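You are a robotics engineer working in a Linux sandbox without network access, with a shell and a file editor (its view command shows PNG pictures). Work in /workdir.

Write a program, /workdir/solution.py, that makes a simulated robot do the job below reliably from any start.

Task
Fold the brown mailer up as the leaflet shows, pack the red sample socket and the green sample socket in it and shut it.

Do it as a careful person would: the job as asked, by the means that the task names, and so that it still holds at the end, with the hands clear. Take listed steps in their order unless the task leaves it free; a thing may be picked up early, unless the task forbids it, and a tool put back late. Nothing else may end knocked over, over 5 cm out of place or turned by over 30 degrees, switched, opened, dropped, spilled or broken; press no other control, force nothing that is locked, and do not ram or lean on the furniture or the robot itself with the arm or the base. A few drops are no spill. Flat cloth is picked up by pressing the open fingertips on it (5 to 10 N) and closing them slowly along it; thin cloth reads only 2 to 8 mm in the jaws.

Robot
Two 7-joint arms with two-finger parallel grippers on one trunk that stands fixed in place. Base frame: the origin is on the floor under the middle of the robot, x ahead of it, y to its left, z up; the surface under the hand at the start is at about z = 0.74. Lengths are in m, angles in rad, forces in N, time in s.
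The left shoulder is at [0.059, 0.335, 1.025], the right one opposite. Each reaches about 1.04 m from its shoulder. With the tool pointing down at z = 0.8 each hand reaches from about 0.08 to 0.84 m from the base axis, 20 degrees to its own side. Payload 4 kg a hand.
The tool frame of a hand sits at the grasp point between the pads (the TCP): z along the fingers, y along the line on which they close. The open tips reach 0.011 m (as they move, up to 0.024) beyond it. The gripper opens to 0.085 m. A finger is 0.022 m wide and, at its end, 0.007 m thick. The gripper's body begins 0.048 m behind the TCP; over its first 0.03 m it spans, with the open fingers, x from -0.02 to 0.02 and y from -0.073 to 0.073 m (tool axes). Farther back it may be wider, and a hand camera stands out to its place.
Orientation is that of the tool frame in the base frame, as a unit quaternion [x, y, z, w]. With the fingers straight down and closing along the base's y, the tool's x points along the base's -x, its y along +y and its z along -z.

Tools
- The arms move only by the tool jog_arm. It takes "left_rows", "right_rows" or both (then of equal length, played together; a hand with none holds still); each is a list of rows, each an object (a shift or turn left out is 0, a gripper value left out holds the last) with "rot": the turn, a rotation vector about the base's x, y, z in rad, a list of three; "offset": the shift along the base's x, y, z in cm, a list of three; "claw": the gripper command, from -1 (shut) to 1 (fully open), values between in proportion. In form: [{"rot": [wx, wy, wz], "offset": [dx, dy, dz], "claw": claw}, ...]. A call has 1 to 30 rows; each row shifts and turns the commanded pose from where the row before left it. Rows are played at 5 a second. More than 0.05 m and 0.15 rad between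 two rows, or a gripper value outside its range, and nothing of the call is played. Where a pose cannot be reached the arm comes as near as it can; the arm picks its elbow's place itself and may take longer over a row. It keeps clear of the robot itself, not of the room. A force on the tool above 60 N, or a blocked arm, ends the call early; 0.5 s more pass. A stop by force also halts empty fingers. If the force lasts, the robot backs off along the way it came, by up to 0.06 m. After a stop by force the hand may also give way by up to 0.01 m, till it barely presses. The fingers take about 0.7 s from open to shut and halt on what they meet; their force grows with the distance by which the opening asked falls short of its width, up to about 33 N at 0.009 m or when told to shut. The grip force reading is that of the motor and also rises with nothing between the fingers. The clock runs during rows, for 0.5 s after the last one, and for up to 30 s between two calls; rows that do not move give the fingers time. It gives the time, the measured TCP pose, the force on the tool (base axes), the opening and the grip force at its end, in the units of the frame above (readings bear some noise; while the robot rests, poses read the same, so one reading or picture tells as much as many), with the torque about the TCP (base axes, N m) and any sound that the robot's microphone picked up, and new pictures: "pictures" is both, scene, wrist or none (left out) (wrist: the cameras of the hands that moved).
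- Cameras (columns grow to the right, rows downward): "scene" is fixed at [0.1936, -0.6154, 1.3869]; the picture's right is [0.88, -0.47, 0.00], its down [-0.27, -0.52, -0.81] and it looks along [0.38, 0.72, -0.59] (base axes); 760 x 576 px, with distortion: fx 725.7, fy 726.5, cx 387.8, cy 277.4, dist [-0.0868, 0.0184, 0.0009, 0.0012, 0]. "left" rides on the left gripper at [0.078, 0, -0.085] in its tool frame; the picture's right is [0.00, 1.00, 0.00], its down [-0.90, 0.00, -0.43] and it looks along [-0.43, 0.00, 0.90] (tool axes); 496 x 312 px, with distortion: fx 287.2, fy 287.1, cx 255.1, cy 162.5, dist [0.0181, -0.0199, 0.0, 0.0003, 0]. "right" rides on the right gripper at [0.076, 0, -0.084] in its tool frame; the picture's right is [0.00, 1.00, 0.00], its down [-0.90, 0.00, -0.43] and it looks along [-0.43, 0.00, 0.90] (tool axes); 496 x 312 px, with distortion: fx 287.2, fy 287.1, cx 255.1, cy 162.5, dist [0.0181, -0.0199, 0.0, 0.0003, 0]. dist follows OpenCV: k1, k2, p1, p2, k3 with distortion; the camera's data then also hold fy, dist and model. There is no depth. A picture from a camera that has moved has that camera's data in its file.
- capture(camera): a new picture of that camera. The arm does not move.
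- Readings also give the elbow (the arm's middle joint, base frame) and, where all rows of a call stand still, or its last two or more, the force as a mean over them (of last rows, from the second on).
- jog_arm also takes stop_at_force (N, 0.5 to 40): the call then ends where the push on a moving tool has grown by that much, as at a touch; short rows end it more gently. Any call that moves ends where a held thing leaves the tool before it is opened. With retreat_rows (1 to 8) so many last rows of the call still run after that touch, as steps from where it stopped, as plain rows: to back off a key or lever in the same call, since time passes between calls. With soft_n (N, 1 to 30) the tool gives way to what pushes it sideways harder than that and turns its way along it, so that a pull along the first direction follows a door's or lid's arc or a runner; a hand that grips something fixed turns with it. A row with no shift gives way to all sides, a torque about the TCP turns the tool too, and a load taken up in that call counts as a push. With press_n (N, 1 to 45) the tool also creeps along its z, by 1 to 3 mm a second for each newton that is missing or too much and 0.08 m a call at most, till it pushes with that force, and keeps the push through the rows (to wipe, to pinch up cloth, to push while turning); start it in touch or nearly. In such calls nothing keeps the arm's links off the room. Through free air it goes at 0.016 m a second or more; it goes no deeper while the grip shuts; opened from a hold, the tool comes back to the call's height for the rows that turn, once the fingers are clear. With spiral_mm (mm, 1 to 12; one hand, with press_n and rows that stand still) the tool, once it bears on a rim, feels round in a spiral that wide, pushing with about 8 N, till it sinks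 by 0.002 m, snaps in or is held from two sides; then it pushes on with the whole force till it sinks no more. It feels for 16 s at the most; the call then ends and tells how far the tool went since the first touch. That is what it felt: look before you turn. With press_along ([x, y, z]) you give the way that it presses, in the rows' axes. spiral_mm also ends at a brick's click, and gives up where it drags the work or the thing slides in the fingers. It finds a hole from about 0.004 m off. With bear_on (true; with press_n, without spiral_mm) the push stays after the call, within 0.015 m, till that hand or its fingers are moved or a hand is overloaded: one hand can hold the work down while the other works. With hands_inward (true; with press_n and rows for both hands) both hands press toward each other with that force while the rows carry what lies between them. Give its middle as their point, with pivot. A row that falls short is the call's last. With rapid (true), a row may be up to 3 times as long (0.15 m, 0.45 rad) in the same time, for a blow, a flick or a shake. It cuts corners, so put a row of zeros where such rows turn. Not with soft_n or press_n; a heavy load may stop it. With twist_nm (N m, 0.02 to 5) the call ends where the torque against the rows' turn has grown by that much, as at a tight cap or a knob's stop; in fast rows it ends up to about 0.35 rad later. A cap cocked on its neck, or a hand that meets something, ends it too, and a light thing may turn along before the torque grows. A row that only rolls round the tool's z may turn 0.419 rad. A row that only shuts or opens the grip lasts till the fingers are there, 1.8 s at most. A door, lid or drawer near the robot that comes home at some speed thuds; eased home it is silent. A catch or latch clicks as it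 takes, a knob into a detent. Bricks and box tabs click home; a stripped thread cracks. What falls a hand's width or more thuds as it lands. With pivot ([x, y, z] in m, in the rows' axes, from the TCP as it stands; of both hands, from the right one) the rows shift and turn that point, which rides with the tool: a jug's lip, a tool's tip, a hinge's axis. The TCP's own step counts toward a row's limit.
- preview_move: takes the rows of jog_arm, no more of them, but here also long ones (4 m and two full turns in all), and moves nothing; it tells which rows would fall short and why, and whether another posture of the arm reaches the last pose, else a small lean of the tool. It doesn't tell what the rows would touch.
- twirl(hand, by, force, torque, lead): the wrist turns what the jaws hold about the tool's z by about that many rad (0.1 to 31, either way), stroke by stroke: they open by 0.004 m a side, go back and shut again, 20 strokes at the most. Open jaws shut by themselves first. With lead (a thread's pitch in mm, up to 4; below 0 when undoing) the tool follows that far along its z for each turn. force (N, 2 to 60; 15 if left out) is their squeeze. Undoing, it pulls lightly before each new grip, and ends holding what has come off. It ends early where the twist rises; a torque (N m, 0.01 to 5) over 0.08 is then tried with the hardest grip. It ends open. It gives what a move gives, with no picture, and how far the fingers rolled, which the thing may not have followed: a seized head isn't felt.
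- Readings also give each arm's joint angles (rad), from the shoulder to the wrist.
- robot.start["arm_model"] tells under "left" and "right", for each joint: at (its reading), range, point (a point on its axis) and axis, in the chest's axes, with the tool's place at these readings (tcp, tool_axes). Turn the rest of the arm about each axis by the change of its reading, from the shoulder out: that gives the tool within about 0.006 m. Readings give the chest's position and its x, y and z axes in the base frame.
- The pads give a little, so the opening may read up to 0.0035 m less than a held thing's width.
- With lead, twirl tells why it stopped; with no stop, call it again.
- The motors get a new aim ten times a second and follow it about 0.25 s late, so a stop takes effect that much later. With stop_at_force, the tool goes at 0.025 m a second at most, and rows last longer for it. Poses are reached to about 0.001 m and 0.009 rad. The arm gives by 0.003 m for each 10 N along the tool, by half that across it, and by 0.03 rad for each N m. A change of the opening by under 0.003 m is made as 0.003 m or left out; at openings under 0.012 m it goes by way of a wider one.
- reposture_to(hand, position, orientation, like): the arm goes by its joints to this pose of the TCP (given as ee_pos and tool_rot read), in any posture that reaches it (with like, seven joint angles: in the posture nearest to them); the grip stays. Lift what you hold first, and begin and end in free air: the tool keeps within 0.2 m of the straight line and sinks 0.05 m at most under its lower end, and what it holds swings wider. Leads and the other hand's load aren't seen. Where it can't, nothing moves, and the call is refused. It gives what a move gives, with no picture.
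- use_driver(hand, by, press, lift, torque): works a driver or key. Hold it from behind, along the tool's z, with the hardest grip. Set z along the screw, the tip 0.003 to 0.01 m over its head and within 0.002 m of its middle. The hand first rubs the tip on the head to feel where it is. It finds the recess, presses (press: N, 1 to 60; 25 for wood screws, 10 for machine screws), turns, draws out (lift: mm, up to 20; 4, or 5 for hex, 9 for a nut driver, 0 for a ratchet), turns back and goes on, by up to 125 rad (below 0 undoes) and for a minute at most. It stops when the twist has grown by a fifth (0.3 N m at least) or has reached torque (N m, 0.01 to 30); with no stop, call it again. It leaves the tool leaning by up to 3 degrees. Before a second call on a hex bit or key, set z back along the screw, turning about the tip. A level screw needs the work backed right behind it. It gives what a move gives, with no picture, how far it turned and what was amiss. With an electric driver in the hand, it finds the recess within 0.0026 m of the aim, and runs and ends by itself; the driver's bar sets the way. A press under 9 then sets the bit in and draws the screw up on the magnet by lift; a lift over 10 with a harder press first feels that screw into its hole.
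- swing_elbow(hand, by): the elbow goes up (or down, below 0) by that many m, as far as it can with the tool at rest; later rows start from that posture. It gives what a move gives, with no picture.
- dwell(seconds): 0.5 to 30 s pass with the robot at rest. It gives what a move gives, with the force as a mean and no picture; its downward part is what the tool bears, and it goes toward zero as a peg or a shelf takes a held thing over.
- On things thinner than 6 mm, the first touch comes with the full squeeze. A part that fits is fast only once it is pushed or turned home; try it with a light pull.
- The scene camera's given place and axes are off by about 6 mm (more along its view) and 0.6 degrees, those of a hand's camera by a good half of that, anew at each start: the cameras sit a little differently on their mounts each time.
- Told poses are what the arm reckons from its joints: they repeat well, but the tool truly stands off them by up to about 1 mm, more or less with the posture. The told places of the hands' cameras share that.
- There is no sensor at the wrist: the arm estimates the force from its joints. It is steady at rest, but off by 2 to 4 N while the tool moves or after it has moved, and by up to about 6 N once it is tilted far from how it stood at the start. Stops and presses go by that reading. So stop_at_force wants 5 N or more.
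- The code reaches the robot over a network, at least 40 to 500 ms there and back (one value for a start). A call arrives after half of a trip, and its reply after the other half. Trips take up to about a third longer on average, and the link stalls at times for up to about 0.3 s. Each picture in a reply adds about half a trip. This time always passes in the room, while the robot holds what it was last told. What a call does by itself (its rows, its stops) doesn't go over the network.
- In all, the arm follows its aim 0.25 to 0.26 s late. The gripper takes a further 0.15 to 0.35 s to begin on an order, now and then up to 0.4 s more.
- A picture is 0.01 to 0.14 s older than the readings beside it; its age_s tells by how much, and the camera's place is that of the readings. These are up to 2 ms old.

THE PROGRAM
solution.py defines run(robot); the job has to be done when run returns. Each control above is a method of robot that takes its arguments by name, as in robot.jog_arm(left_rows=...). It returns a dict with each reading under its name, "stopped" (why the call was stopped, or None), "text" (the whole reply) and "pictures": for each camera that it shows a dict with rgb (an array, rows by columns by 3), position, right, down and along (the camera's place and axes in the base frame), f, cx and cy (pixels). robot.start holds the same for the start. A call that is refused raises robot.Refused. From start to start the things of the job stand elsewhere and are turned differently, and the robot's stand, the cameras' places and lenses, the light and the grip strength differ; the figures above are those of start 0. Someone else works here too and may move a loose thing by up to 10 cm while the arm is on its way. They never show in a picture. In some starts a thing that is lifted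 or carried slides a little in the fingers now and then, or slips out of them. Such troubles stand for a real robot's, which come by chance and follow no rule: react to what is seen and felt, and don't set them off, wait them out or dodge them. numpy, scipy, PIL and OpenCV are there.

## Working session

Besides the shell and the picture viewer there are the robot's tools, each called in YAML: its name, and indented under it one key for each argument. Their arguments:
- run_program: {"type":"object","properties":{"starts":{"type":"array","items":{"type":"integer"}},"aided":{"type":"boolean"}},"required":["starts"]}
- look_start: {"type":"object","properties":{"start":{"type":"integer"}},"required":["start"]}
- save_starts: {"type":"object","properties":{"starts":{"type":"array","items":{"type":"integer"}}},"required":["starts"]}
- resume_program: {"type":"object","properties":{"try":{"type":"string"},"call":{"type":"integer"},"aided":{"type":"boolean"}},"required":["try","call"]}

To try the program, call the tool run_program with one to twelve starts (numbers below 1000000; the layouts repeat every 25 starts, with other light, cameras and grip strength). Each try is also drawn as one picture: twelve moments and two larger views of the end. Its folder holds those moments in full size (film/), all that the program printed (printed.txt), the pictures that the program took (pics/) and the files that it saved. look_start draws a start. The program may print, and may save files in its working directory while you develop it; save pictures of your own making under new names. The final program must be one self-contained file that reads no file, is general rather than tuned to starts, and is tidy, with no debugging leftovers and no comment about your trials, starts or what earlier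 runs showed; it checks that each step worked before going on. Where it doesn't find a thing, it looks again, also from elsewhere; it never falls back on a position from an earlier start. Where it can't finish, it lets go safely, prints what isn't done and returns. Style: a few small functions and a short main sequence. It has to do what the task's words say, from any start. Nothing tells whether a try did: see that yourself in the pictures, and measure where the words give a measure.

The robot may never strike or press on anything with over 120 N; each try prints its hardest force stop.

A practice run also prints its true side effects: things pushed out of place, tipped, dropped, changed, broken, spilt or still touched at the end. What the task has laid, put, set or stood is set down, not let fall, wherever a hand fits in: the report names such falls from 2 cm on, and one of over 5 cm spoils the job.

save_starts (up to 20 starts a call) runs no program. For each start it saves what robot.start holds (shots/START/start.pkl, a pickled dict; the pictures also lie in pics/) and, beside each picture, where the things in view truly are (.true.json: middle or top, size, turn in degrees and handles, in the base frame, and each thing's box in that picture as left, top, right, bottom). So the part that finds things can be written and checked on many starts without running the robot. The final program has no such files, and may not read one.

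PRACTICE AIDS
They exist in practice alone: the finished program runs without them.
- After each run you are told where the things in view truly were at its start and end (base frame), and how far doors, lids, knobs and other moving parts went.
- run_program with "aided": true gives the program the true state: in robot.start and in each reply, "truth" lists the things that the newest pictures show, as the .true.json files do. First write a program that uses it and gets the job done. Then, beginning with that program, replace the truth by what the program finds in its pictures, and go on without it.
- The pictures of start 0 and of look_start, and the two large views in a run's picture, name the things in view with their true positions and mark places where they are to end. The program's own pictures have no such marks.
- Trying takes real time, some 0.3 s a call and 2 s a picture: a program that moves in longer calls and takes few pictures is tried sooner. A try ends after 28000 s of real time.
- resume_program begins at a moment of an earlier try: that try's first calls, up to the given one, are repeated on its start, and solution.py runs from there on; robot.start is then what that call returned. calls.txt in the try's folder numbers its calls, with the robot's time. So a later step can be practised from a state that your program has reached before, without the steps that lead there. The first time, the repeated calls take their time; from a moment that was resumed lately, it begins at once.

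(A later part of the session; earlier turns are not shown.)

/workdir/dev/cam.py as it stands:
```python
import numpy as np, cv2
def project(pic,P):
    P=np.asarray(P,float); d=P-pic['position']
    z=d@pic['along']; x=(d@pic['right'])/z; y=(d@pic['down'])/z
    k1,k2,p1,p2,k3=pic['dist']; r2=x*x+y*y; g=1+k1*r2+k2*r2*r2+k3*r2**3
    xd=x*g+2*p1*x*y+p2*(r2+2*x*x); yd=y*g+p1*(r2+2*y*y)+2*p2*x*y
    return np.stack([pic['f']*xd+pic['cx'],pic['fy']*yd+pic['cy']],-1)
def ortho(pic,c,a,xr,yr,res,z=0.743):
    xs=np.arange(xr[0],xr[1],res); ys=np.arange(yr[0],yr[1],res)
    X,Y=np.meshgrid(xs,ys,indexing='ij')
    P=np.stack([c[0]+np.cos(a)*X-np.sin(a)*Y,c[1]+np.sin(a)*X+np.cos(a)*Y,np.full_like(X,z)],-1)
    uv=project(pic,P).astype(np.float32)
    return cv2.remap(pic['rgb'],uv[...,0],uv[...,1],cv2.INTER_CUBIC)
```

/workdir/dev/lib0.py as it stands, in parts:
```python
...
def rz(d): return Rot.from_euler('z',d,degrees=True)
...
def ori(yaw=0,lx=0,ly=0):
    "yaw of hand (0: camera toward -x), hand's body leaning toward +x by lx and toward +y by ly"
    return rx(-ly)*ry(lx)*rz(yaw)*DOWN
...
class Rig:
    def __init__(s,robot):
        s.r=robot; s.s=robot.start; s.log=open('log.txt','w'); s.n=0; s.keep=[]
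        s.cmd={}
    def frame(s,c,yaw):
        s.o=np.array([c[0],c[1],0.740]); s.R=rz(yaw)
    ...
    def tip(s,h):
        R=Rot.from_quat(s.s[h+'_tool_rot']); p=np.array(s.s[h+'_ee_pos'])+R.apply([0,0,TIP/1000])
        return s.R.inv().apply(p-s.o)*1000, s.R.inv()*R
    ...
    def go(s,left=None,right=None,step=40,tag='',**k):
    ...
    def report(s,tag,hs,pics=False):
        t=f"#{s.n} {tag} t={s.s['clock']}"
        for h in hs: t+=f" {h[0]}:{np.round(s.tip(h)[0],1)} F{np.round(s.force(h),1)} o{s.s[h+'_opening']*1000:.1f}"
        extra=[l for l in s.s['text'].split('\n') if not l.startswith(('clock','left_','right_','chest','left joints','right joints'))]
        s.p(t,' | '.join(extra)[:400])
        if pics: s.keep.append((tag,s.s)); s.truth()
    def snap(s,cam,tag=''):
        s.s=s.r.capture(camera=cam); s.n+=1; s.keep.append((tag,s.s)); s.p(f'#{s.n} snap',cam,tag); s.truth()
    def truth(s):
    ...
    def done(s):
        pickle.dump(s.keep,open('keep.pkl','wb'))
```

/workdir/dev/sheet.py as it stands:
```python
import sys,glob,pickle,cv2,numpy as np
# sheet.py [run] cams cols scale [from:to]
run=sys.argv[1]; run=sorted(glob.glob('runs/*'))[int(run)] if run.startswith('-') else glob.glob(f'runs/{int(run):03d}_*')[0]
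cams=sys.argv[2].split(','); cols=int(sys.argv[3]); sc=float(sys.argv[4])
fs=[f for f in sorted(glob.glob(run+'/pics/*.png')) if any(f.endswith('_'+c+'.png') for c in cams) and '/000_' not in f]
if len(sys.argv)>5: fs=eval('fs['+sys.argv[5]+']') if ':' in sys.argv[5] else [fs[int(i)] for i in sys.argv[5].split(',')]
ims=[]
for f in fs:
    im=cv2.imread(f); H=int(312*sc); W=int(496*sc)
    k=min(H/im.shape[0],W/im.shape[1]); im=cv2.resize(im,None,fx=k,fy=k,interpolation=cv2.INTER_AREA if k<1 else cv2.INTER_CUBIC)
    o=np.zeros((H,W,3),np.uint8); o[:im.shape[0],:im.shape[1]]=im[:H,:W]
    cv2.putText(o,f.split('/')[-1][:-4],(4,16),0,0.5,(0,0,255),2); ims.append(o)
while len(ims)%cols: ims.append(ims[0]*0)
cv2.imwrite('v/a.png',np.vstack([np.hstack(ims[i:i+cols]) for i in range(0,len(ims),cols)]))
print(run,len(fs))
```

View /workdir/v/a.png

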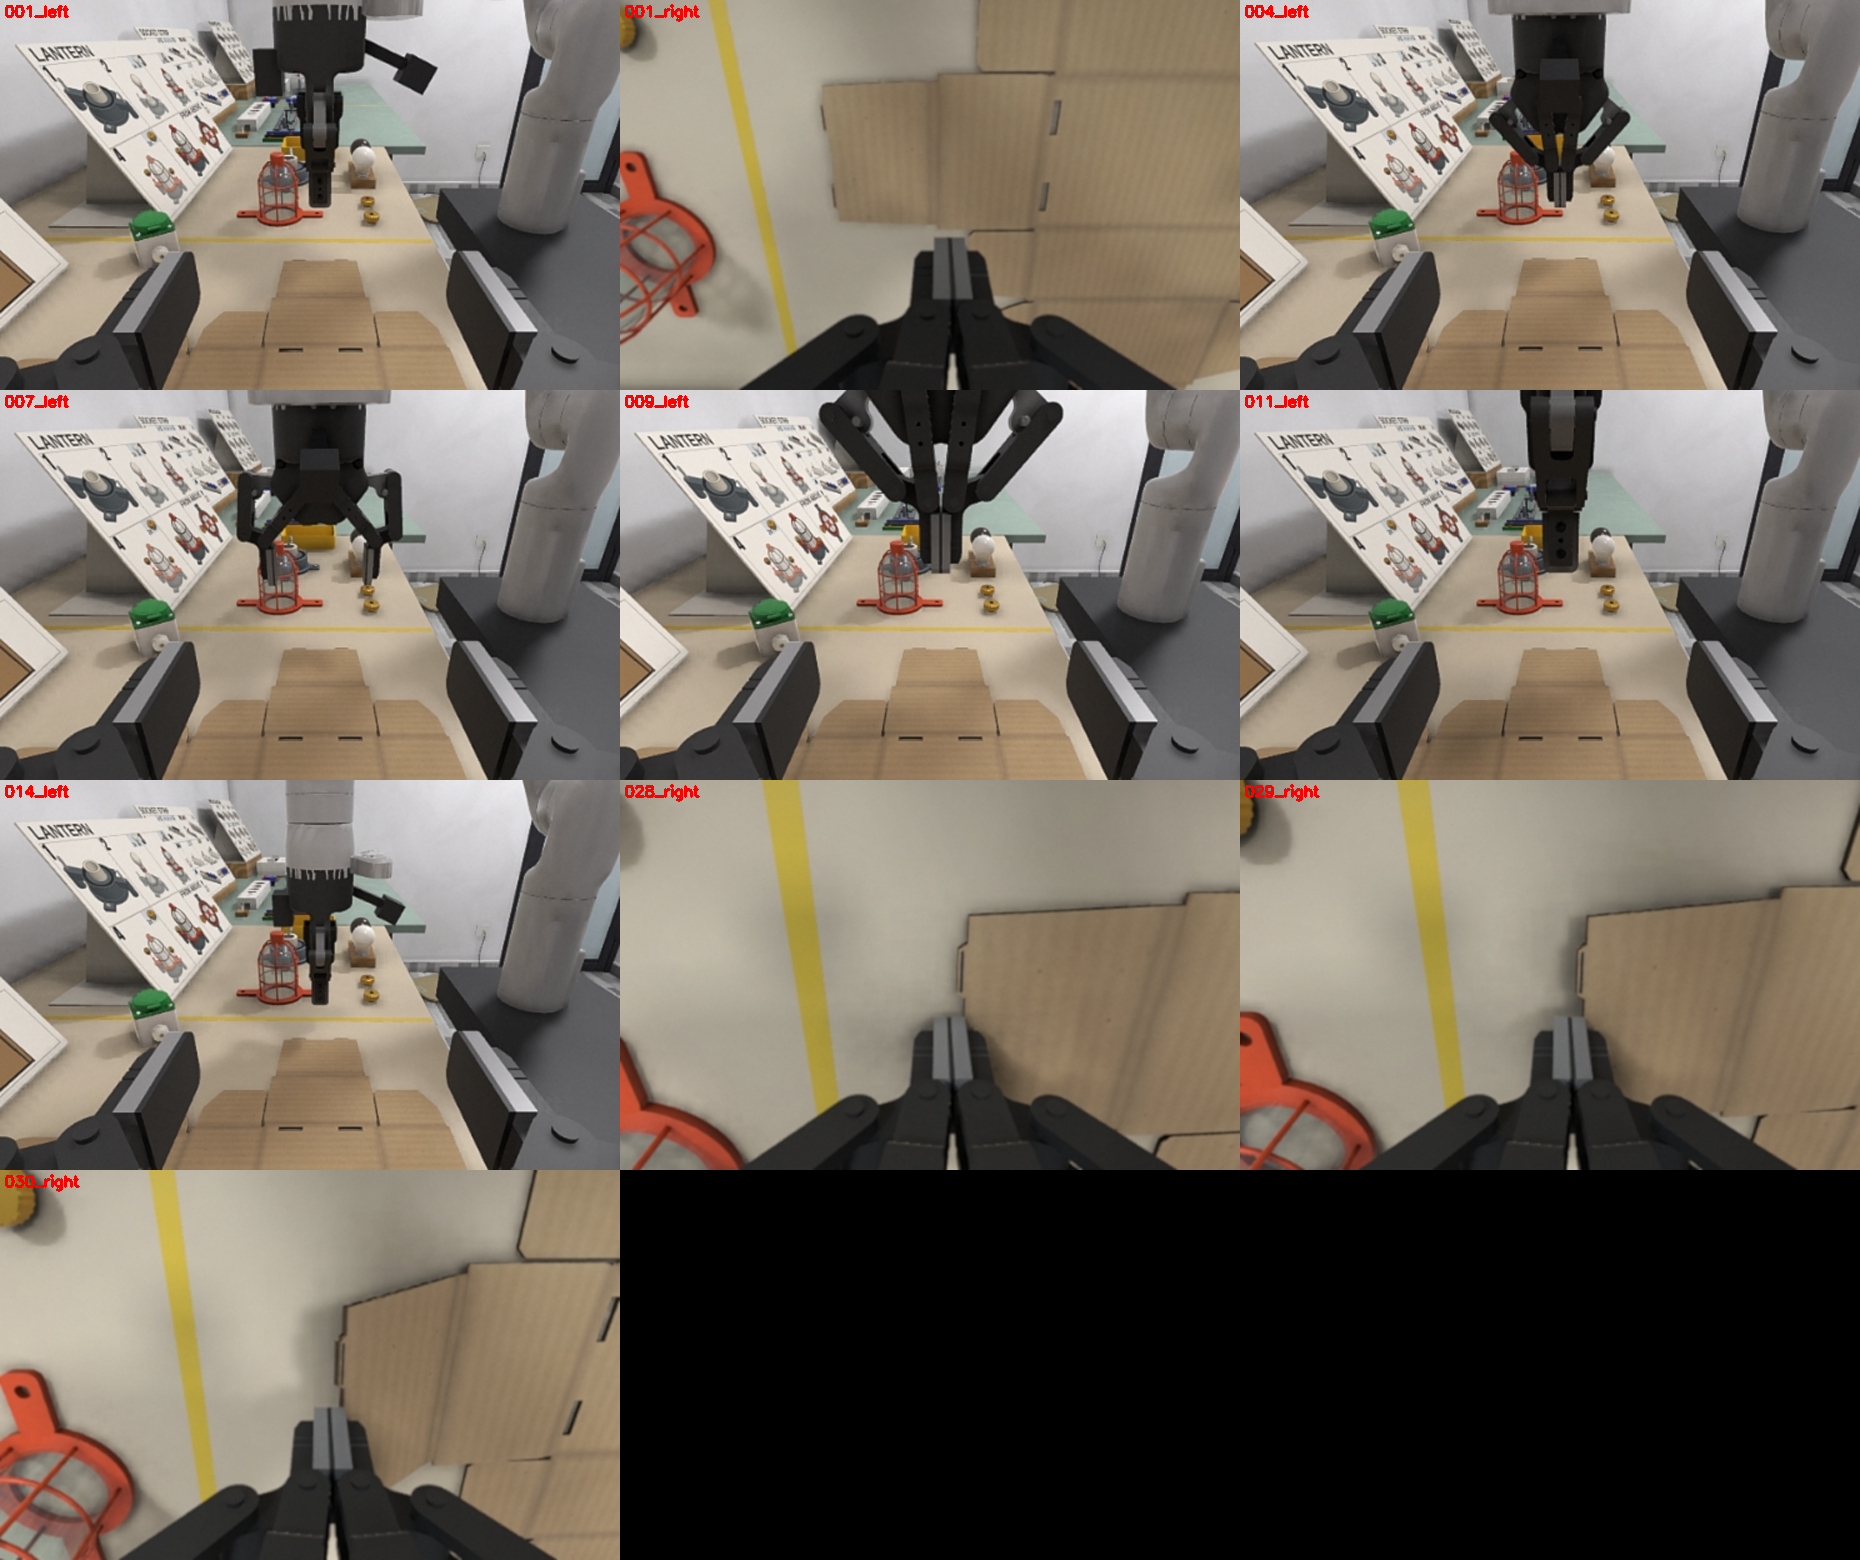

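```bash
cd /workdir; sed -i 's/        if pics: s.keep.append((tag,s.s)); s.truth()/        if pics: s.keep.append((tag,s.s))\n        if pics or s.always: s.truth()/; s/        s.cmd={}/        s.cmd={}; s.always=False/' dev/lib0.py
cat > dev/e3.py <<'E'
def run(robot):
    g=Rig(robot); g.frame((0.390,0.028),1.1)
    try:
        g.go(left=[((40,60,150),ori(0,10,25),0),((40,60,15),None)],right=[((-145,-50,100),ori(0,-2,-15),0),((-142,-50,12),None)],tag='above')
        g.go(right=[((-142,-50,-5),None)],stop_at_force=5,tag='touch table')
        z0=g.tip('right')[0][2]
        g.go(left=[((40,60,-5),None)],stop_at_force=5,tag='touch base')
        g.go(left=[(None,None,None,5)],press_n=18,bear_on=True,tag='bear')
        g.go(right=[((-136,-50,z0-0.2),None)],tag='edge')
        for x in (-134,-133,-132): g.go(right=[((x,-50,z0-0.2),None)],tag='edge')
        def arc(a,r): return ((-54-11-r*np.cos(np.radians(a)),-50,z0+r*np.sin(np.radians(a))),None)
        g.go(right=[arc(a,67) for a in range(3,22,3)],tag='lift20',pictures='wrist'); g.always=True
        g.go(right=[arc(a,67) for a in range(25,46,5)],tag='lift45')
        g.go(right=[((-105,-50,48),None)],tag='55')
        g.go(right=[((-125,-50,40),None)],tag='back',pictures='wrist')
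        g.go(right=[((-140,-50,10),None)],tag='back',pictures='wrist')
        g.go(right=[((-120,-50,25),None),((-90,-50,45),None),((-66.5,-50,50),None)],step=10,tag='90',pictures='wrist')
        g.go(right=[(None,None,None,5)],tag='wait')
        g.go(right=[((-130,-50,30),None)],step=10,tag='back',pictures='wrist')
        g.go(right=[((-90,-50,45),None),((-66.5,-50,50),None),((-40,-50,45),None)],step=10,tag='120',pictures='wrist')
        g.go(right=[((-130,-50,40),None)],step=10,tag='back',pictures='wrist')
        g.go(right=[((-66.5,-50,50),None),((-40,-50,45),None),((-20,-50,28),None)],step=10,tag='150',pictures='wrist')
        g.go(right=[((-40,-50,50),None),((-120,-50,50),None)],step=10,tag='back',pictures='wrist')
        g.go(right=[((-66.5,-50,50),None),((-40,-50,45),None),((-20,-50,28),None),((-10,-50,14),None)],step=10,tag='170',pictures='wrist')
        g.go(right=[((-20,-50,40),None),((-40,-50,55),None),((-120,-50,55),None)],step=10,tag='back',pictures='wrist')
        g.s=robot.dwell(seconds=10); g.snap('right')
    finally: g.done()
E
cat dev/lib0.py dev/e3.py > solution.py
```

```text
(no output)
```

run_program:
  starts: [0]
  aided: true

```text
start 0: the program ran to its end; ended at 51 s after 24 calls; force stops 0; side effects: sample box is still touched; picture: runs/007_start0/film.png
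truly, at the start (base frame, m): brown mailer middle [0.39, 0.028, 0.741], turned -89.0 degrees; red sample socket middle [0.523, 0.255, 0.768], turned -69.0 degrees; brown mailer inside top [0.394, 0.028, 0.743], turned -89.0 degrees; green sample socket middle [0.615, -0.22, 0.768], turned -145.0 degrees; socket lid middle [0.526, 0.257, 0.794], turned to -0.0 degrees (shut 0.0, open 115.0); brown mailer left back ear middle [0.475, 0.143, 0.741], turned to 0.0 degrees (shut 90.0, open 0.0); brown mailer left inner wall middle [0.387, 0.231, 0.741], turned to 0.0 degrees (shut 90.0, open 0.0); brown mailer left wall top middle [0.387, 0.193, 0.741], turned to 0.0 degrees (shut 90.0, open 0.0); brown mailer left lid wing middle [0.564, 0.138, 0.741], turned to 0.0 degrees (shut 90.0, open 0.0); brown mailer left outer wall middle [0.388, 0.156, 0.741], turned to -0.0 degrees (shut 90.0, open 0.0); yellow plug middle [0.444, 0.392, 0.746], turned 90.0 degrees; brown mailer right wall top middle [0.393, -0.138, 0.741], turned to 0.0 degrees (shut 90.0, open 0.0); brown mailer right inner wall middle [0.393, -0.175, 0.741], turned to 0.0 degrees (shut 90.0, open 0.0); brown mailer right outer wall middle [0.392, -0.1, 0.741], turned to -0.0 degrees (shut 90.0, open 0.0); brown mailer right back ear middle [0.479, -0.085, 0.741], turned to 0.0 degrees (shut 90.0, open 0.0); green plug middle [0.392, 0.392, 0.746], turned 90.0 degrees
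truly, at the end (base frame, m): brown mailer middle [0.392, 0.025, 0.742], turned -89.0 degrees; red sample socket middle [0.523, 0.255, 0.768], turned -69.0 degrees; brown mailer inside top [0.396, 0.025, 0.743], turned -89.0 degrees; green sample socket middle [0.615, -0.22, 0.768], turned -145.0 degrees; brown mailer left back ear middle [0.476, 0.141, 0.742], turned to 0.1 degrees (shut 90.0, open 0.0); brown mailer left outer wall middle [0.388, 0.153, 0.742], turned to 0.3 degrees (shut 90.0, open 0.0); brown mailer back wall middle [0.48, 0.027, 0.741], turned to 0.0 degrees (shut 90.0, open 0.0); brown mailer front wall middle [0.303, 0.022, 0.742], turned to 0.8 degrees (shut 90.0, open 0.0); brown mailer right front ear middle [0.307, -0.091, 0.742], turned to -0.0 degrees (shut 90.0, open 0.0); brown mailer left wall top middle [0.387, 0.19, 0.742], turned to -0.0 degrees (shut 90.0, open 0.0); brown mailer left lid wing middle [0.564, 0.137, 0.742], turned to 0.0 degrees (shut 90.0, open 0.0); brown mailer left front ear middle [0.302, 0.136, 0.742], turned to -0.0 degrees (shut 90.0, open 0.0); brown mailer left inner wall middle [0.386, 0.228, 0.742], turned to -0.0 degrees (shut 90.0, open 0.0); brown mailer lid middle [0.567, 0.029, 0.742], turned to 0.1 degrees (shut 90.0, open 0.0); brown mailer right outer wall middle [0.395, -0.103, 0.742], turned to 0.0 degrees (shut 90.0, open 0.0); brown mailer right wall top middle [0.396, -0.141, 0.742], turned to -0.0 degrees (shut 90.0, open 0.0)
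truly, parts that move: socket lid turns from 0 (shut) to 115 (open) degrees: -0 at the start, -0 to -0 on the way, -0 at the end; brown mailer left back ear turns from 90 (shut) to 0 (open) degrees: 0 at the start, 0 to 0.1 on the way, 0.1 at the end; brown mailer left inner wall turns from 90 (shut) to 0 (open) degrees: 0 at the start, 0 to 0 on the way, -0 at the end; brown mailer left wall top turns from 90 (shut) to 0 (open) degrees: 0 at the start, 0 to 0 on the way, -0 at the end; brown mailer left lid wing turns from 90 (shut) to 0 (open) degrees: 0 at the start, 0 to 0 on the way, 0 at the end; brown mailer left outer wall turns from 90 (shut) to 0 (open) degrees: -0 at the start, -0 to 0.3 on the way, 0.3 at the end; brown mailer right wall top turns from 90 (shut) to 0 (open) degrees: 0 at the start, 0 to 0 on the way, -0 at the end; brown mailer right inner wall turns from 90 (shut) to 0 (open) degrees: 0 at the start, 0 to 0 on the way, 0 at the end
```

```bash
cd /workdir; cut -c1-150 $(ls -d runs/* | tail -1)/log.txt; python3 dev/sheet.py -1 right 4 0.8
```

```text
#1 above t=2.8 l:[39.5 59.7 14.7] F[-0.  -0.5 -0.9] o0.0 r:[-142.4  -50.5   11.9] F[ 0.2  0.6 -0.3] o0.0 
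#2 touch table t=4.1 r:[-141.8  -49.7    1.1] F[-0.5  0.4  2.1] o0.0 stopped in row 1 (right hand): the force on the tool changed by as much as was as
#3 touch base t=5.5 l:[40.2 59.6  6. ] F[-0.9  0.3  1.2] o0.0 stopped in row 1 (left hand): the force on the tool changed by as much as was asked; the
#4 bear t=7.0 l:[40.4 59.   4.8] F[-2.   6.9 16.6] o0.0 
#5 edge t=7.8 r:[-136.1  -50.6    1.4] F[0.3 0.5 1.1] o0.0 
#6 edge t=8.6 r:[-133.4  -50.1    1.4] F[ 0.4 -0.   0.5] o0.0 
#7 edge t=9.3 r:[-133.2  -50.5    1.4] F[-0.8  0.2  0.5] o0.0 
#8 edge t=10.1 r:[-133.1  -50.6    1.4] F[-2.1 -0.5  1.1] o0.0 
#9 lift20 t=12.2 r:[-127.3  -50.4   25.4] F[1.9 0.6 0.4] o0.0 
     M[ 1. -2.  2.] yaw-89.0 tilt0 front=1 
#10 lift45 t=13.8 r:[-111.7  -50.4   49. ] F[0.9 1.4 1. ] o0.0 
     M[ 1. -2.  2.] yaw-89.0 tilt0 front=1 
#11 55 t=14.6 r:[-105.2  -50.6   48. ] F[0.5 1.  1.3] o0.0 
     M[ 1. -2.  2.] yaw-89.0 tilt0 front=1 
#12 back t=15.5 r:[-125.3  -50.6   40.5] F[ 0.8 -1.7 -0.3] o0.0 
     M[ 1. -2.  2.] yaw-89.0 tilt0 front=1 
#13 back t=16.2 r:[-139.8  -50.6    9.6] F[1.6 0.1 1. ] o0.0 
     M[ 1. -2.  2.] yaw-89.0 tilt0 front=1 
#14 90 t=18.8 r:[-66.  -50.3  51.2] F[ 1.5  0.8 -0.7] o0.0 
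     M[ 1. -2.  2.] yaw-89.0 tilt0 front=1 
#15 wait t=20.4 r:[-66.4 -50.6  51. ] F[ 1.6  1.1 -0.6] o0.0 
     M[ 1. -3.  2.] yaw-89.0 tilt0 front=1 
#16 back t=22.4 r:[-130.4  -50.7   29.7] F[1.  0.4 1. ] o0.0 
     M[ 1. -3.  2.] yaw-89.0 tilt0 front=1 
#17 120 t=25.2 r:[-40.  -50.4  44.6] F[0.2 1.1 0.8] o0.0 
     M[ 1. -3.  2.] yaw-89.0 tilt0 front=1 
#18 back t=27.8 r:[-130.1  -50.8   40.2] F[ 0.5 -0.1  0.7] o0.0 
     M[ 1. -3.  2.] yaw-89.0 tilt0 front=1 
#19 150 t=31.0 r:[-20.2 -50.3  26.8] F[0.1 0.7 1. ] o0.0 
     M[ 1. -3.  2.] yaw-89.0 tilt0 front=1 
#20 back t=33.8 r:[-120.9  -50.6   49.2] F[ 1.7 -0.3  1.1] o0.0 
     M[ 1. -3.  2.] yaw-89.0 tilt0 front=1 
#21 170 t=37.2 r:[-10.1 -49.9  13. ] F[ 0.2 -0.3 -0.1] o0.0 
     M[ 1. -3.  2.] yaw-89.0 tilt0 front=1 
#22 back t=40.6 r:[-120.5  -50.1   54.5] F[0.3 1.  1. ] o0.0 
     M[ 1. -3.  2.] yaw-89.0 tilt0 front=1 
#23 snap right 
     M[ 2. -3.  2.] yaw-89.0 tilt0 front=1 
runs/007_start0 12
```

View /workdir/v/a.png

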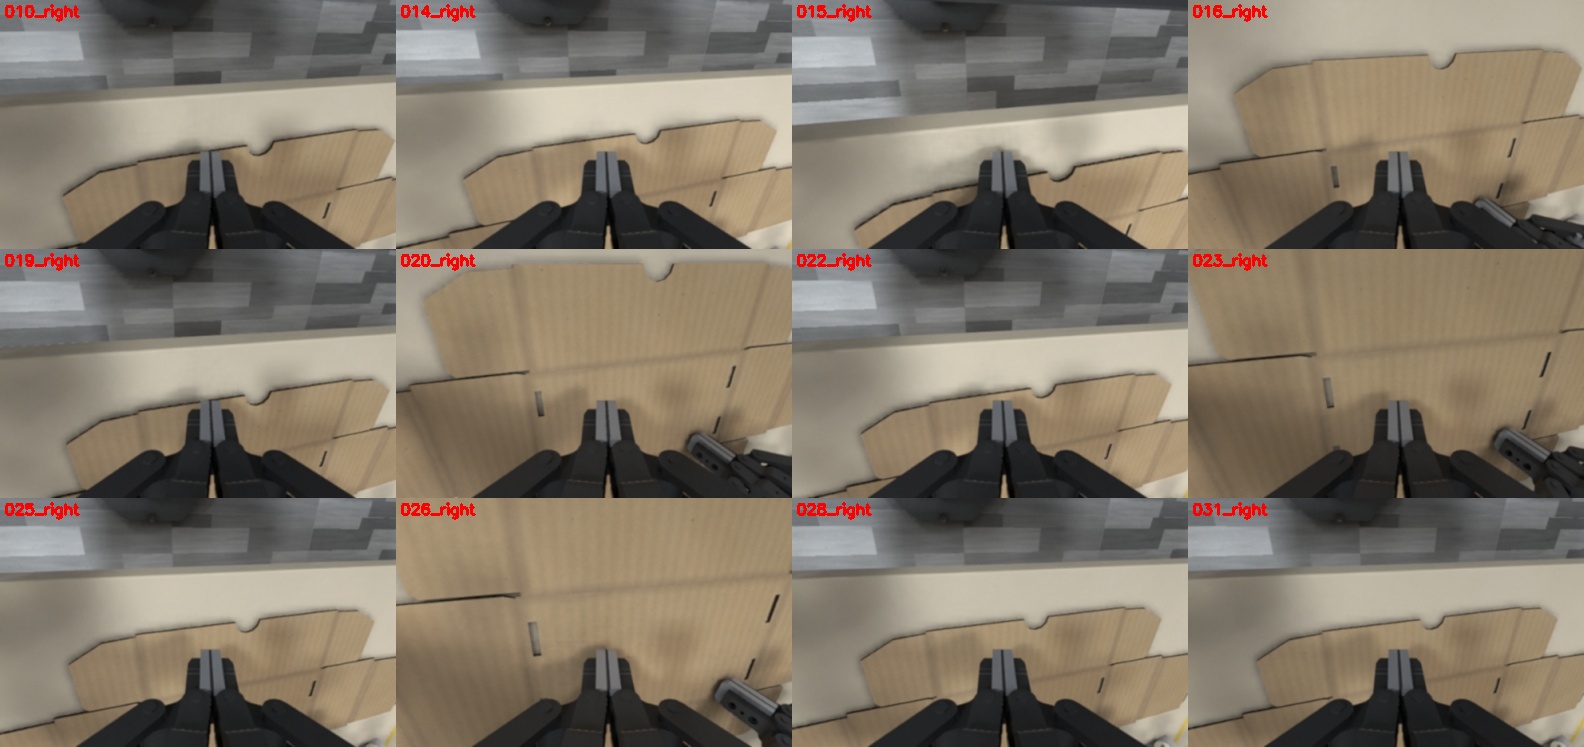

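```bash
cd /workdir; cat > dev/e3.py <<'E'
def run(robot):
    g=Rig(robot); g.frame((0.390,0.028),1.1)
    try:
        g.go(left=[((40,40,150),ori(0,10,25),0),((40,40,15),None)],right=[((-145,-40,100),ori(0,-2,0),0),((-142,-40,12),None)],tag='above')
        g.go(right=[((-142,-40,-5),None)],stop_at_force=5,tag='touch table')
        z0=g.tip('right')[0][2]
        g.go(left=[((40,40,-5),None)],stop_at_force=5,tag='touch base')
        g.go(left=[(None,None,None,5)],press_n=28,bear_on=True,press_along=[0,0,-1],tag='bear')
        g.go(right=[((-136,-40,z0-0.2),None)],tag='edge',pictures='both'); g.always=True
        for x in (-133,-131,-130): g.go(right=[((x,-40,z0-0.2),None)],tag='edge')
        def arc(a,r): return ((-54-11-r*np.cos(np.radians(a)),-40,z0+r*np.sin(np.radians(a))),None)
        g.go(right=[arc(a,65) for a in range(2,11,2)],tag='lift10')
        g.go(right=[arc(a,65) for a in range(12,22,3)],tag='lift20')
        g.go(right=[arc(a,65) for a in range(25,46,5)],tag='lift45',pictures='wrist')
        g.go(right=[((-105,-40,48),None)],tag='55')
        g.go(right=[((-125,-40,30),None)],tag='back')
        g.go(right=[((-136,-40,10),None)],tag='back')
        g.go(right=[((-120,-40,25),None),((-90,-40,45),None),((-66.5,-40,50),None)],step=10,tag='90')
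        g.go(right=[(None,None,None,5)],tag='wait')
        g.go(right=[((-130,-40,20),None)],step=10,tag='back')
        g.go(right=[((-90,-40,45),None),((-66.5,-40,50),None),((-40,-40,45),None)],step=10,tag='120')
        g.go(right=[((-130,-40,30),None)],step=10,tag='back')
        g.go(right=[((-66.5,-40,50),None),((-40,-40,45),None),((-20,-40,28),None)],step=10,tag='150',pictures='wrist')
        g.go(right=[((-40,-40,50),None),((-120,-40,40),None)],step=10,tag='back')
        g.go(right=[((-66.5,-40,50),None),((-40,-40,45),None),((-20,-40,28),None),((-10,-40,14),None)],step=10,tag='170')
        g.go(right=[((-20,-40,40),None),((-40,-40,55),None),((-120,-40,55),None)],step=10,tag='back')
        g.s=robot.dwell(seconds=5); g.snap('right')
    finally: g.done()
E
cat dev/lib0.py dev/e3.py > solution.py
```

```text
(no output)
```

run_program:
  starts: [0]
  aided: true

```text
start 0: the program ran to its end; ended at 47 s after 25 calls; force stops 0; side effects: sample box is still touched; picture: runs/008_start0/film.png
truly, at the start (base frame, m): brown mailer middle [0.39, 0.028, 0.741], turned -89.0 degrees; red sample socket middle [0.523, 0.255, 0.768], turned -69.0 degrees; brown mailer inside top [0.394, 0.028, 0.743], turned -89.0 degrees; green sample socket middle [0.615, -0.22, 0.768], turned -145.0 degrees; socket lid middle [0.526, 0.257, 0.794], turned to -0.0 degrees (shut 0.0, open 115.0); brown mailer left back ear middle [0.475, 0.143, 0.741], turned to 0.0 degrees (shut 90.0, open 0.0); brown mailer left inner wall middle [0.387, 0.231, 0.741], turned to 0.0 degrees (shut 90.0, open 0.0); brown mailer left wall top middle [0.387, 0.193, 0.741], turned to 0.0 degrees (shut 90.0, open 0.0); brown mailer left lid wing middle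 [0.564, 0.138, 0.741], turned to 0.0 degrees (shut 90.0, open 0.0); brown mailer left outer wall middle [0.388, 0.156, 0.741], turned to -0.0 degrees (shut 90.0, open 0.0); yellow plug middle [0.444, 0.392, 0.746], turned 90.0 degrees; brown mailer right wall top middle [0.393, -0.138, 0.741], turned to 0.0 degrees (shut 90.0, open 0.0); brown mailer right inner wall middle [0.393, -0.175, 0.741], turned to 0.0 degrees (shut 90.0, open 0.0); brown mailer right outer wall middle [0.392, -0.1, 0.741], turned to -0.0 degrees (shut 90.0, open 0.0); brown mailer right back ear middle [0.479, -0.085, 0.741], turned to 0.0 degrees (shut 90.0, open 0.0); green plug middle [0.392, 0.392, 0.746], turned 90.0 degrees
truly, at the end (base frame, m): brown mailer middle [0.393, 0.026, 0.742], turned -88.0 degrees; red sample socket middle [0.523, 0.255, 0.768], turned -69.0 degrees; brown mailer inside top [0.397, 0.026, 0.743], turned -88.0 degrees; green sample socket middle [0.615, -0.22, 0.768], turned -145.0 degrees; brown mailer back wall middle [0.482, 0.029, 0.741], turned to 0.1 degrees (shut 90.0, open 0.0); brown mailer left back ear middle [0.476, 0.143, 0.742], turned to 0.1 degrees (shut 90.0, open 0.0); brown mailer left outer wall middle [0.388, 0.153, 0.742], turned to 0.3 degrees (shut 90.0, open 0.0); brown mailer front wall middle [0.305, 0.022, 0.742], turned to -0.2 degrees (shut 90.0, open 0.0); brown mailer right front ear middle [0.311, -0.092, 0.742], turned to 0.1 degrees (shut 90.0, open 0.0); brown mailer left wall top middle [0.386, 0.191, 0.742], turned to -0.0 degrees (shut 90.0, open 0.0); brown mailer lid middle [0.569, 0.033, 0.742], turned to -0.0 degrees (shut 90.0, open 0.0); brown mailer left lid wing middle [0.564, 0.14, 0.742], turned to 0.0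 degrees (shut 90.0, open 0.0); brown mailer left front ear middle [0.302, 0.136, 0.742], turned to 0.0 degrees (shut 90.0, open 0.0); brown mailer left inner wall middle [0.385, 0.228, 0.742], turned to -0.0 degrees (shut 90.0, open 0.0); brown mailer right back ear middle [0.485, -0.085, 0.742], turned to 0.0 degrees (shut 90.0, open 0.0); brown mailer right outer wall middle [0.399, -0.102, 0.742], turned to 0.1 degrees (shut 90.0, open 0.0)
truly, parts that move: socket lid turns from 0 (shut) to 115 (open) degrees: -0 at the start, -0 to -0 on the way, -0 at the end; brown mailer left back ear turns from 90 (shut) to 0 (open) degrees: 0 at the start, 0 to 0.1 on the way, 0.1 at the end; brown mailer left inner wall turns from 90 (shut) to 0 (open) degrees: 0 at the start, 0 to 0 on the way, -0 at the end; brown mailer left wall top turns from 90 (shut) to 0 (open) degrees: 0 at the start, 0 to 0 on the way, -0 at the end; brown mailer left lid wing turns from 90 (shut) to 0 (open) degrees: 0 at the start, 0 to 0 on the way, 0 at the end; brown mailer left outer wall turns from 90 (shut) to 0 (open) degrees: -0 at the start, -0 to 1.1 on the way, 0.3 at the end; brown mailer right wall top turns from 90 (shut) to 0 (open) degrees: 0 at the start, 0 to 0 on the way, -0 at the end; brown mailer right inner wall turns from 90 (shut) to 0 (open) degrees: 0 at the start, 0 to 0 on the way, 0 at the end
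```

```bash
cd /workdir; cut -c1-150 $(ls -d runs/* | tail -1)/log.txt | paste -sd' ' | sed 's/ #/\n#/g; s/  */ /g'
```

```text
#1 above t=2.8 l:[39.7 39.9 14.7] F[-1.1 0. -1. ] o0.0 r:[-142.9 -40.3 12.4] F[ 0.1 0.9 -0.1] o0.0 
#2 touch table t=4.2 r:[-141.9 -40.5 0.2] F[-0.3 1.1 1.2] o0.0 stopped in row 1 (right hand): the force on the tool changed by as much as was as
#3 touch base t=5.6 l:[40.7 40.2 5.8] F[-0.9 0.7 0.8] o0.0 stopped in row 1 (left hand): the force on the tool changed by as much as was asked; the
#4 bear t=7.1 l:[40.7 40.3 4.5] F[-5.6 5.1 27.5] o0.0 
#5 edge t=7.9 r:[-136.7 -40.2 0. ] F[-0.5 0.4 2.3] o0.0 M[0. 0. 2.] yaw-89.0 tilt0 
#6 edge t=8.7 r:[-133.6 -39.7 0.4] F[-1.7 1.2 0.6] o0.0 M[0. 0. 2.] yaw-89.0 tilt0 
#7 edge t=9.5 r:[-132.8 -40.3 0.1] F[-3.6 0.5 1. ] o0.0 M[ 1. -1. 2.] yaw-89.0 tilt0 
#8 edge t=10.2 r:[-132.4 -40.8 0.1] F[-5.2 0.1 1.3] o0.0 M[ 1. -1. 2.] yaw-89.0 tilt0 
#9 lift10 t=11.8 r:[-131.4 -41.5 10.7] F[-3.4 -0.4 0. ] o0.0 M[ 2. -1. 4.] yaw-88.0 tilt2 back=2 front=3 Louter=1 
#10 lift20 t=13.2 r:[-129.5 -42.2 22. ] F[-4.5 -1.8 -0.8] o0.0 M[ 2. -1. 6.] yaw-88.0 tilt5 back=5 front=6 Louter=1 
#11 lift45 t=14.7 r:[-111.2 -39.8 46.3] F[0.3 0.2 1. ] o0.0 M[ 3. -2. 2.] yaw-88.0 tilt0 
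#12 55 t=15.5 r:[-105. -40.3 48.1] F[ 0.5 -0.1 0.8] o0.0 M[ 3. -2. 2.] yaw-88.0 tilt0 
#13 back t=16.3 r:[-124.9 -40.3 30.1] F[1.9 0.3 1.2] o0.0 M[ 3. -2. 2.] yaw-88.0 tilt0 
#14 back t=17.0 r:[-136.4 -40.3 9.8] F[1.3 0.1 0.9] o0.0 M[ 3. -2. 2.] yaw-88.0 tilt0 
#15 90 t=19.6 r:[-66.8 -40.6 50.1] F[0.9 0.5 0.9] o0.0 M[ 3. -2. 2.] yaw-88.0 tilt0 
#16 wait t=21.2 r:[-66.9 -39.6 50.3] F[0.4 0.2 1.2] o0.0 M[ 3. -2. 2.] yaw-88.0 tilt0 
#17 back t=23.3 r:[-130. -40.9 19.9] F[1.1 0.5 0.9] o0.0 M[ 3. -2. 2.] yaw-88.0 tilt0 
#18 120 t=26.1 r:[-40.1 -39.9 45.5] F[-0. -0.6 0.9] o0.0 M[ 3. -2. 2.] yaw-88.0 tilt0 
#19 back t=28.6 r:[-130.4 -40.4 29.7] F[ 1.4 0.7 -0.1] o0.0 M[ 3. -2. 2.] yaw-88.0 tilt0 
#20 150 t=31.8 r:[-20. -40. 27.6] F[ 0.7 -0. 1.4] o0.0 M[ 3. -2. 2.] yaw-88.0 tilt0 
#21 back t=34.8 r:[-120.2 -40.5 40.4] F[0.3 0.3 1.2] o0.0 M[ 3. -2. 2.] yaw-88.0 tilt0 
#22 170 t=38.2 r:[-10.2 -39.7 14. ] F[-0.7 0.3 1.6] o0.0 M[ 3. -2. 2.] yaw-88.0 tilt0 
#23 back t=41.5 r:[-120.6 -40.5 55. ] F[0.9 2.2 0.5] o0.0 M[ 3. -2. 2.] yaw-88.0 tilt0 
#24 snap right M[ 3. -2. 2.] yaw-88.0 tilt0 
```

```bash
cd /workdir; python3 - <<'E'
import sys; sys.path.insert(0,'dev')
from cam import *
import pickle
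from scipy.spatial.transform import Rotation as Rot
K=pickle.load(open('runs/006_start0/keep.pkl','rb'))
ims=[]
for i,ax in ((0,0),(1,1),(2,1),(3,1),(5,0)):
    s=K[i][1]; pic=s['pictures']['left']; R=Rot.from_quat(s['right_tool_rot']); p=np.array(s['right_ee_pos'])
    res=0.5; zs=np.arange(-260,40,res); us=np.arange(-80,120 if ax==0 else 80,res)
    Z,U=np.meshgrid(zs,us,indexing='ij'); L=np.zeros(Z.shape+(3,)); L[...,2]=Z; L[...,ax]=U
    uv=project(pic,p+R.apply(L.reshape(-1,3)/1000).reshape(L.shape)).astype(np.float32)
    im=cv2.remap(pic['rgb'],uv[...,0],uv[...,1],cv2.INTER_CUBIC)[:,:,::-1].copy()
    im=(255*(im/255.)**0.6).astype(np.uint8); o=im.copy()
    for z in range(-260,40,20):
        r=int((z+260)/res); cv2.line(o,(0,r),(999,r),(0,255,255),1)
    for u in range(-80,120,20):
        r=int((u+80)/res); cv2.line(o,(r,0),(r,999),(0,255,255),1)
    im=cv2.addWeighted(im,0.7,o,0.3,0)
    for z in range(-260,40,20): cv2.putText(im,str(z),(0,int((z+260)/res)),0,0.4,(0,0,255),1)
    for u in range(-80,120,20): cv2.putText(im,str(u),(int((u+80)/res),595),0,0.4,(0,0,255),1)
    ims.append(im)
cv2.imwrite('v/a.png',np.hstack(ims))
E
```

```text
Traceback (most recent call last):
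  File "<stdin>", line 8, in <module>
KeyError: 'right_tool_rot'
```

View /workdir/v/a.png

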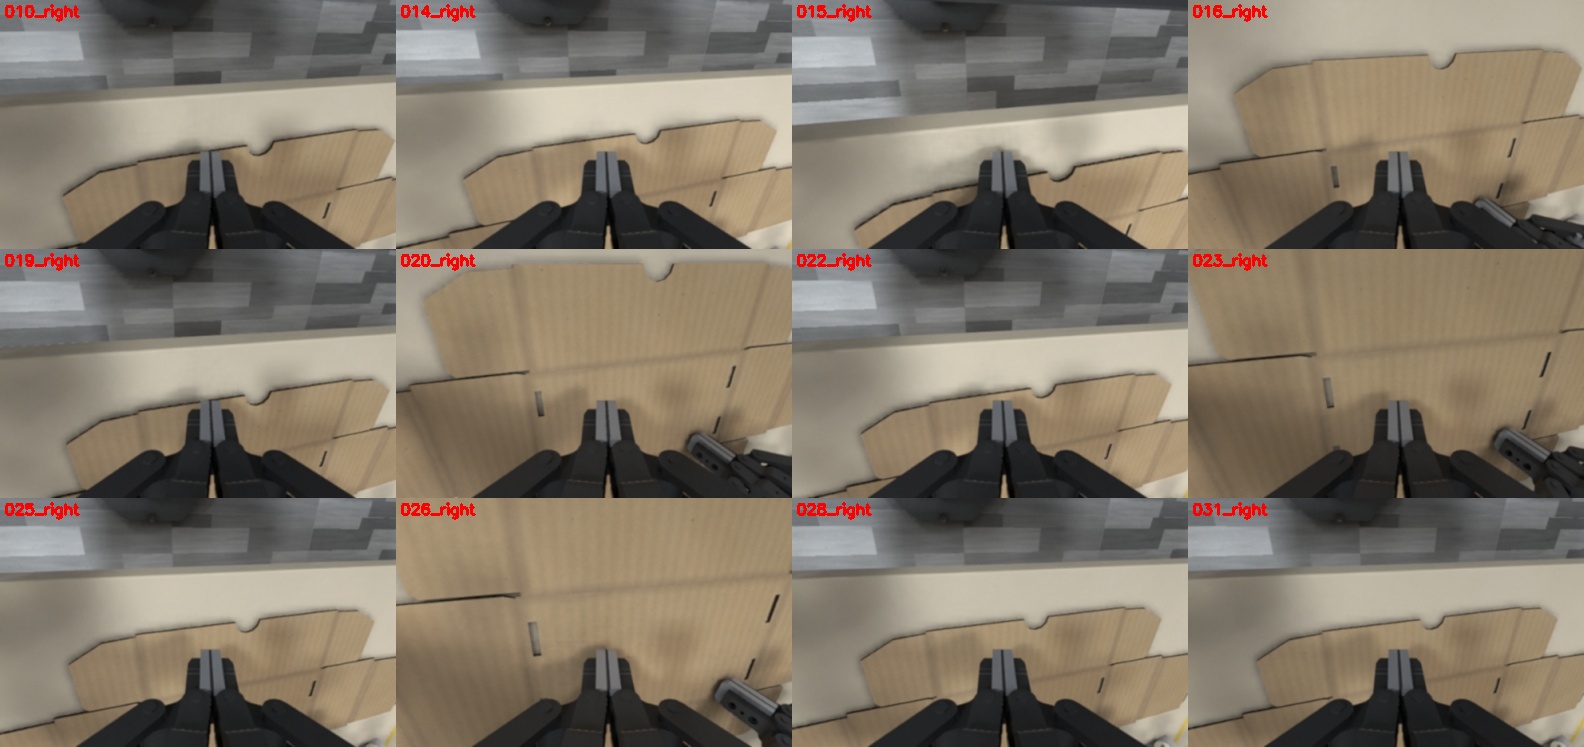

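```bash
cd /workdir; sed -i "s/        s.s=s.r.capture(camera=cam); s.n+=1/        s.s={**s.s,**s.r.capture(camera=cam)}; s.n+=1/" dev/lib0.py; python3 - <<'E'
import sys; sys.path.insert(0,'dev')
from cam import *
from lib0 import *
K=pickle.load(open('runs/006_start0/keep.pkl','rb'))
print(K[1][1].keys())
ims=[]
for i,ax,tip,yaw in ((0,0,(0,-160,120),0),(1,1,(0,-160,120),-90),(2,1,(0,-160,120),-90),(3,1,(0,-50,190),-90),(5,0,(0,-250,50),0)):
    s=K[i][1]; pic=s['pictures']['left']; R=rz(1.1)*ori(yaw); p=np.array([.39,.028,.74])+rz(1.1).apply(np.array(tip)+[0,0,24])/1000
    res=0.5; zs=np.arange(-260,40,res); us=np.arange(-80,120 if ax==0 else 80,res)
    Z,U=np.meshgrid(zs,us,indexing='ij'); L=np.zeros(Z.shape+(3,)); L[...,2]=Z; L[...,ax]=U
    uv=project(pic,p+R.apply(L.reshape(-1,3)/1000).reshape(L.shape)).astype(np.float32)
    im=cv2.remap(pic['rgb'],uv[...,0],uv[...,1],cv2.INTER_CUBIC)[:,:,::-1].copy()
    im=(255*(im/255.)**0.6).astype(np.uint8); o=im.copy()
    for z in range(-260,40,20):
        r=int((z+260)/res); cv2.line(o,(0,r),(999,r),(0,255,255),1)
    for u in range(-80,120,20):
        r=int((u+80)/res); cv2.line(o,(r,0),(r,999),(0,255,255),1)
    im=cv2.addWeighted(im,0.7,o,0.3,0)
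    for z in range(-260,40,20): cv2.putText(im,str(z),(0,int((z+260)/res)),0,0.4,(0,0,255),1)
    for u in range(-80,120,20): cv2.putText(im,str(u),(int((u+80)/res),595),0,0.4,(0,0,255),1)
    ims.append(im)
cv2.imwrite('v/a.png',np.hstack(ims))
E
```

```text
dict_keys(['stopped', 'text', 'taken', 'truth', 'pictures'])
```

View /workdir/v/a.png

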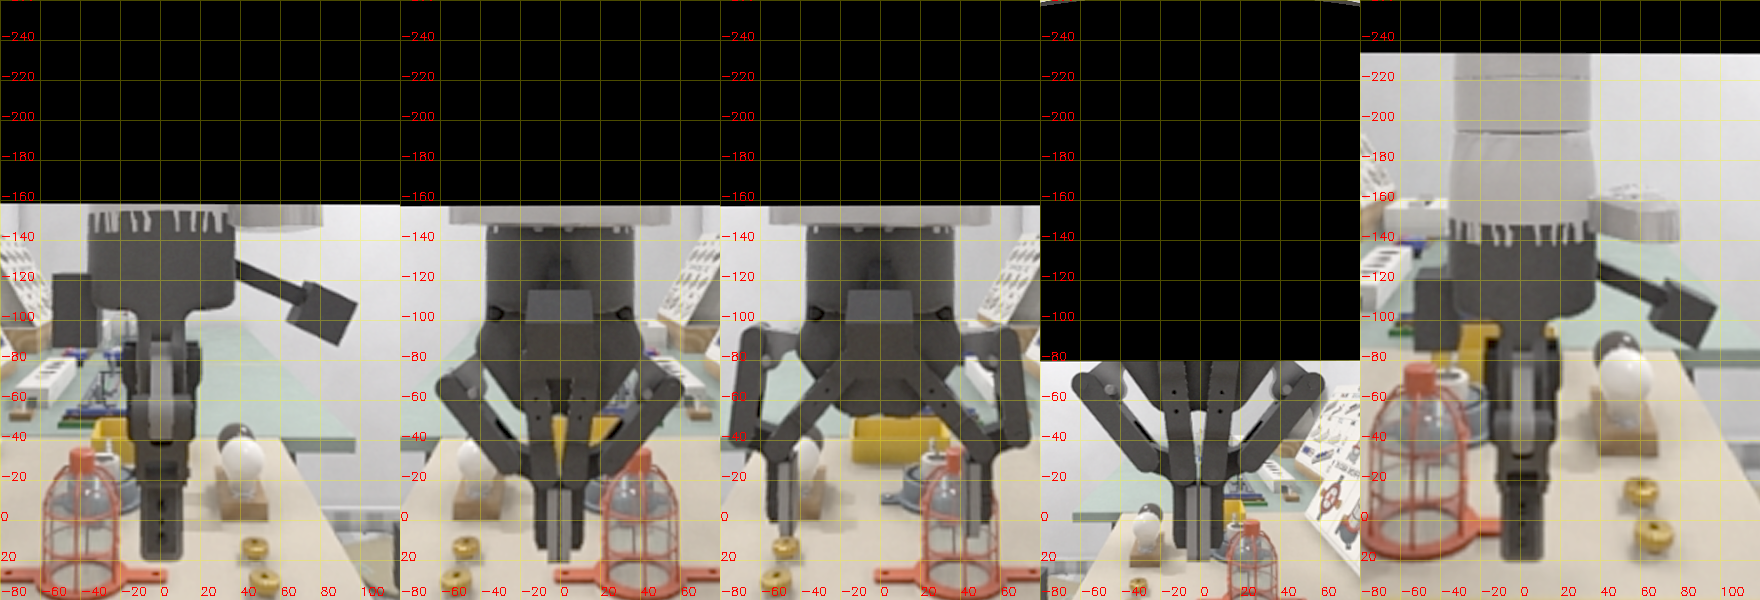

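```bash
cd /workdir
cat > dev/e3.py <<'E'
def run(robot):
    g=Rig(robot); g.frame((0.390,0.028),1.1); Y=-22
    try:
        g.go(left=[((0,150,220),ori(90),85),((-30,0,150),ori(180,25,0),85),((-30,0,10),None)],right=[((-145,Y-100,150),ori(0,-2,0),0),((-142,Y-100,12),None)],tag='above')
        g.go(right=[((-142,Y,12),None)])
        g.go(right=[((-142,Y,-5),None)],stop_at_force=5,tag='touch table')
        z0=g.tip('right')[0][2]
        g.go(left=[((-40,0,5),None),((-40,0,-15),None)],stop_at_force=5,tag='touch base')
        g.go(left=[(None,None,None,5)],press_n=25,bear_on=True,press_along=[0,0,-1],tag='bear')
        g.go(right=[((-136,Y,z0-0.2),None)],tag='edge',pictures='both'); g.always=True
        for x in (-132,-131): g.go(right=[((x,Y,z0-0.2),None)],tag='edge')
        def arc(a,r,l): return ((-54-11-r*np.cos(np.radians(a)),Y,z0+r*np.sin(np.radians(a))),ori(0,-l,0))
        g.go(right=[arc(a,66,2) for a in range(2,11,2)],tag='lift10')
        g.go(right=[arc(a,66,2) for a in range(12,22,3)],tag='lift20')
        g.go(right=[arc(a,65,a-20) for a in range(25,46,5)],tag='lift45',pictures='wrist')
        g.go(right=[((-125,Y,30),None)],tag='back')
        g.go(right=[((-136,Y,10),None)],tag='back')
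        g.go(right=[((-120,Y,25),None),((-90,Y,45),None),((-66,Y,50),ori(0,-30))],step=10,tag='90')
        g.go(right=[(None,None,None,5)],tag='wait')
        g.go(right=[((-130,Y,20),None)],step=10,tag='back')
        g.go(left=[((0,0,30),None),((45,0,15),ori(180,30,0)),((45,0,-15),None)],stop_at_force=5,tag='touch base')
        g.go(left=[(None,None,None,5)],press_n=25,bear_on=True,press_along=[0,0,-1],tag='bear')
        g.go(right=[((-90,Y,45),None),((-66.5,Y,50),None),((-40,Y,45),None)],step=10,tag='120')
        g.go(right=[((-130,Y,30),None)],step=10,tag='back')
        g.go(right=[((-66.5,Y,50),None),((-40,Y,45),None),((-20,Y,32),None)],step=10,tag='150',pictures='wrist')
        g.go(right=[((-40,Y,50),None),((-120,Y,40),None)],step=10,tag='back')
        g.go(right=[((-66.5,Y,50),None),((-40,Y,45),None),((-20,Y,32),None),((-10,Y,18),None)],step=10,tag='170')
        g.go(right=[((-20,Y,40),None),((-40,Y,55),None),((-120,Y,55),None)],step=10,tag='back')
        g.s=robot.dwell(seconds=5); g.snap('right')
    finally: g.done()
E
cat dev/lib0.py dev/e3.py > solution.py; cat > dev/lg.sh <<'E'
cut -c1-${1:-130} $(ls -d /workdir/runs/* | tail -1)/log.txt | paste -sd' ' | sed 's/ #/\n#/g; s/  */ /g; s/stopped in row \([0-9]*\) ([a-z]* hand)[^M#]*/STOP\1 /g'
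E
chmod +x dev/lg.sh
```

```text
(no output)
```

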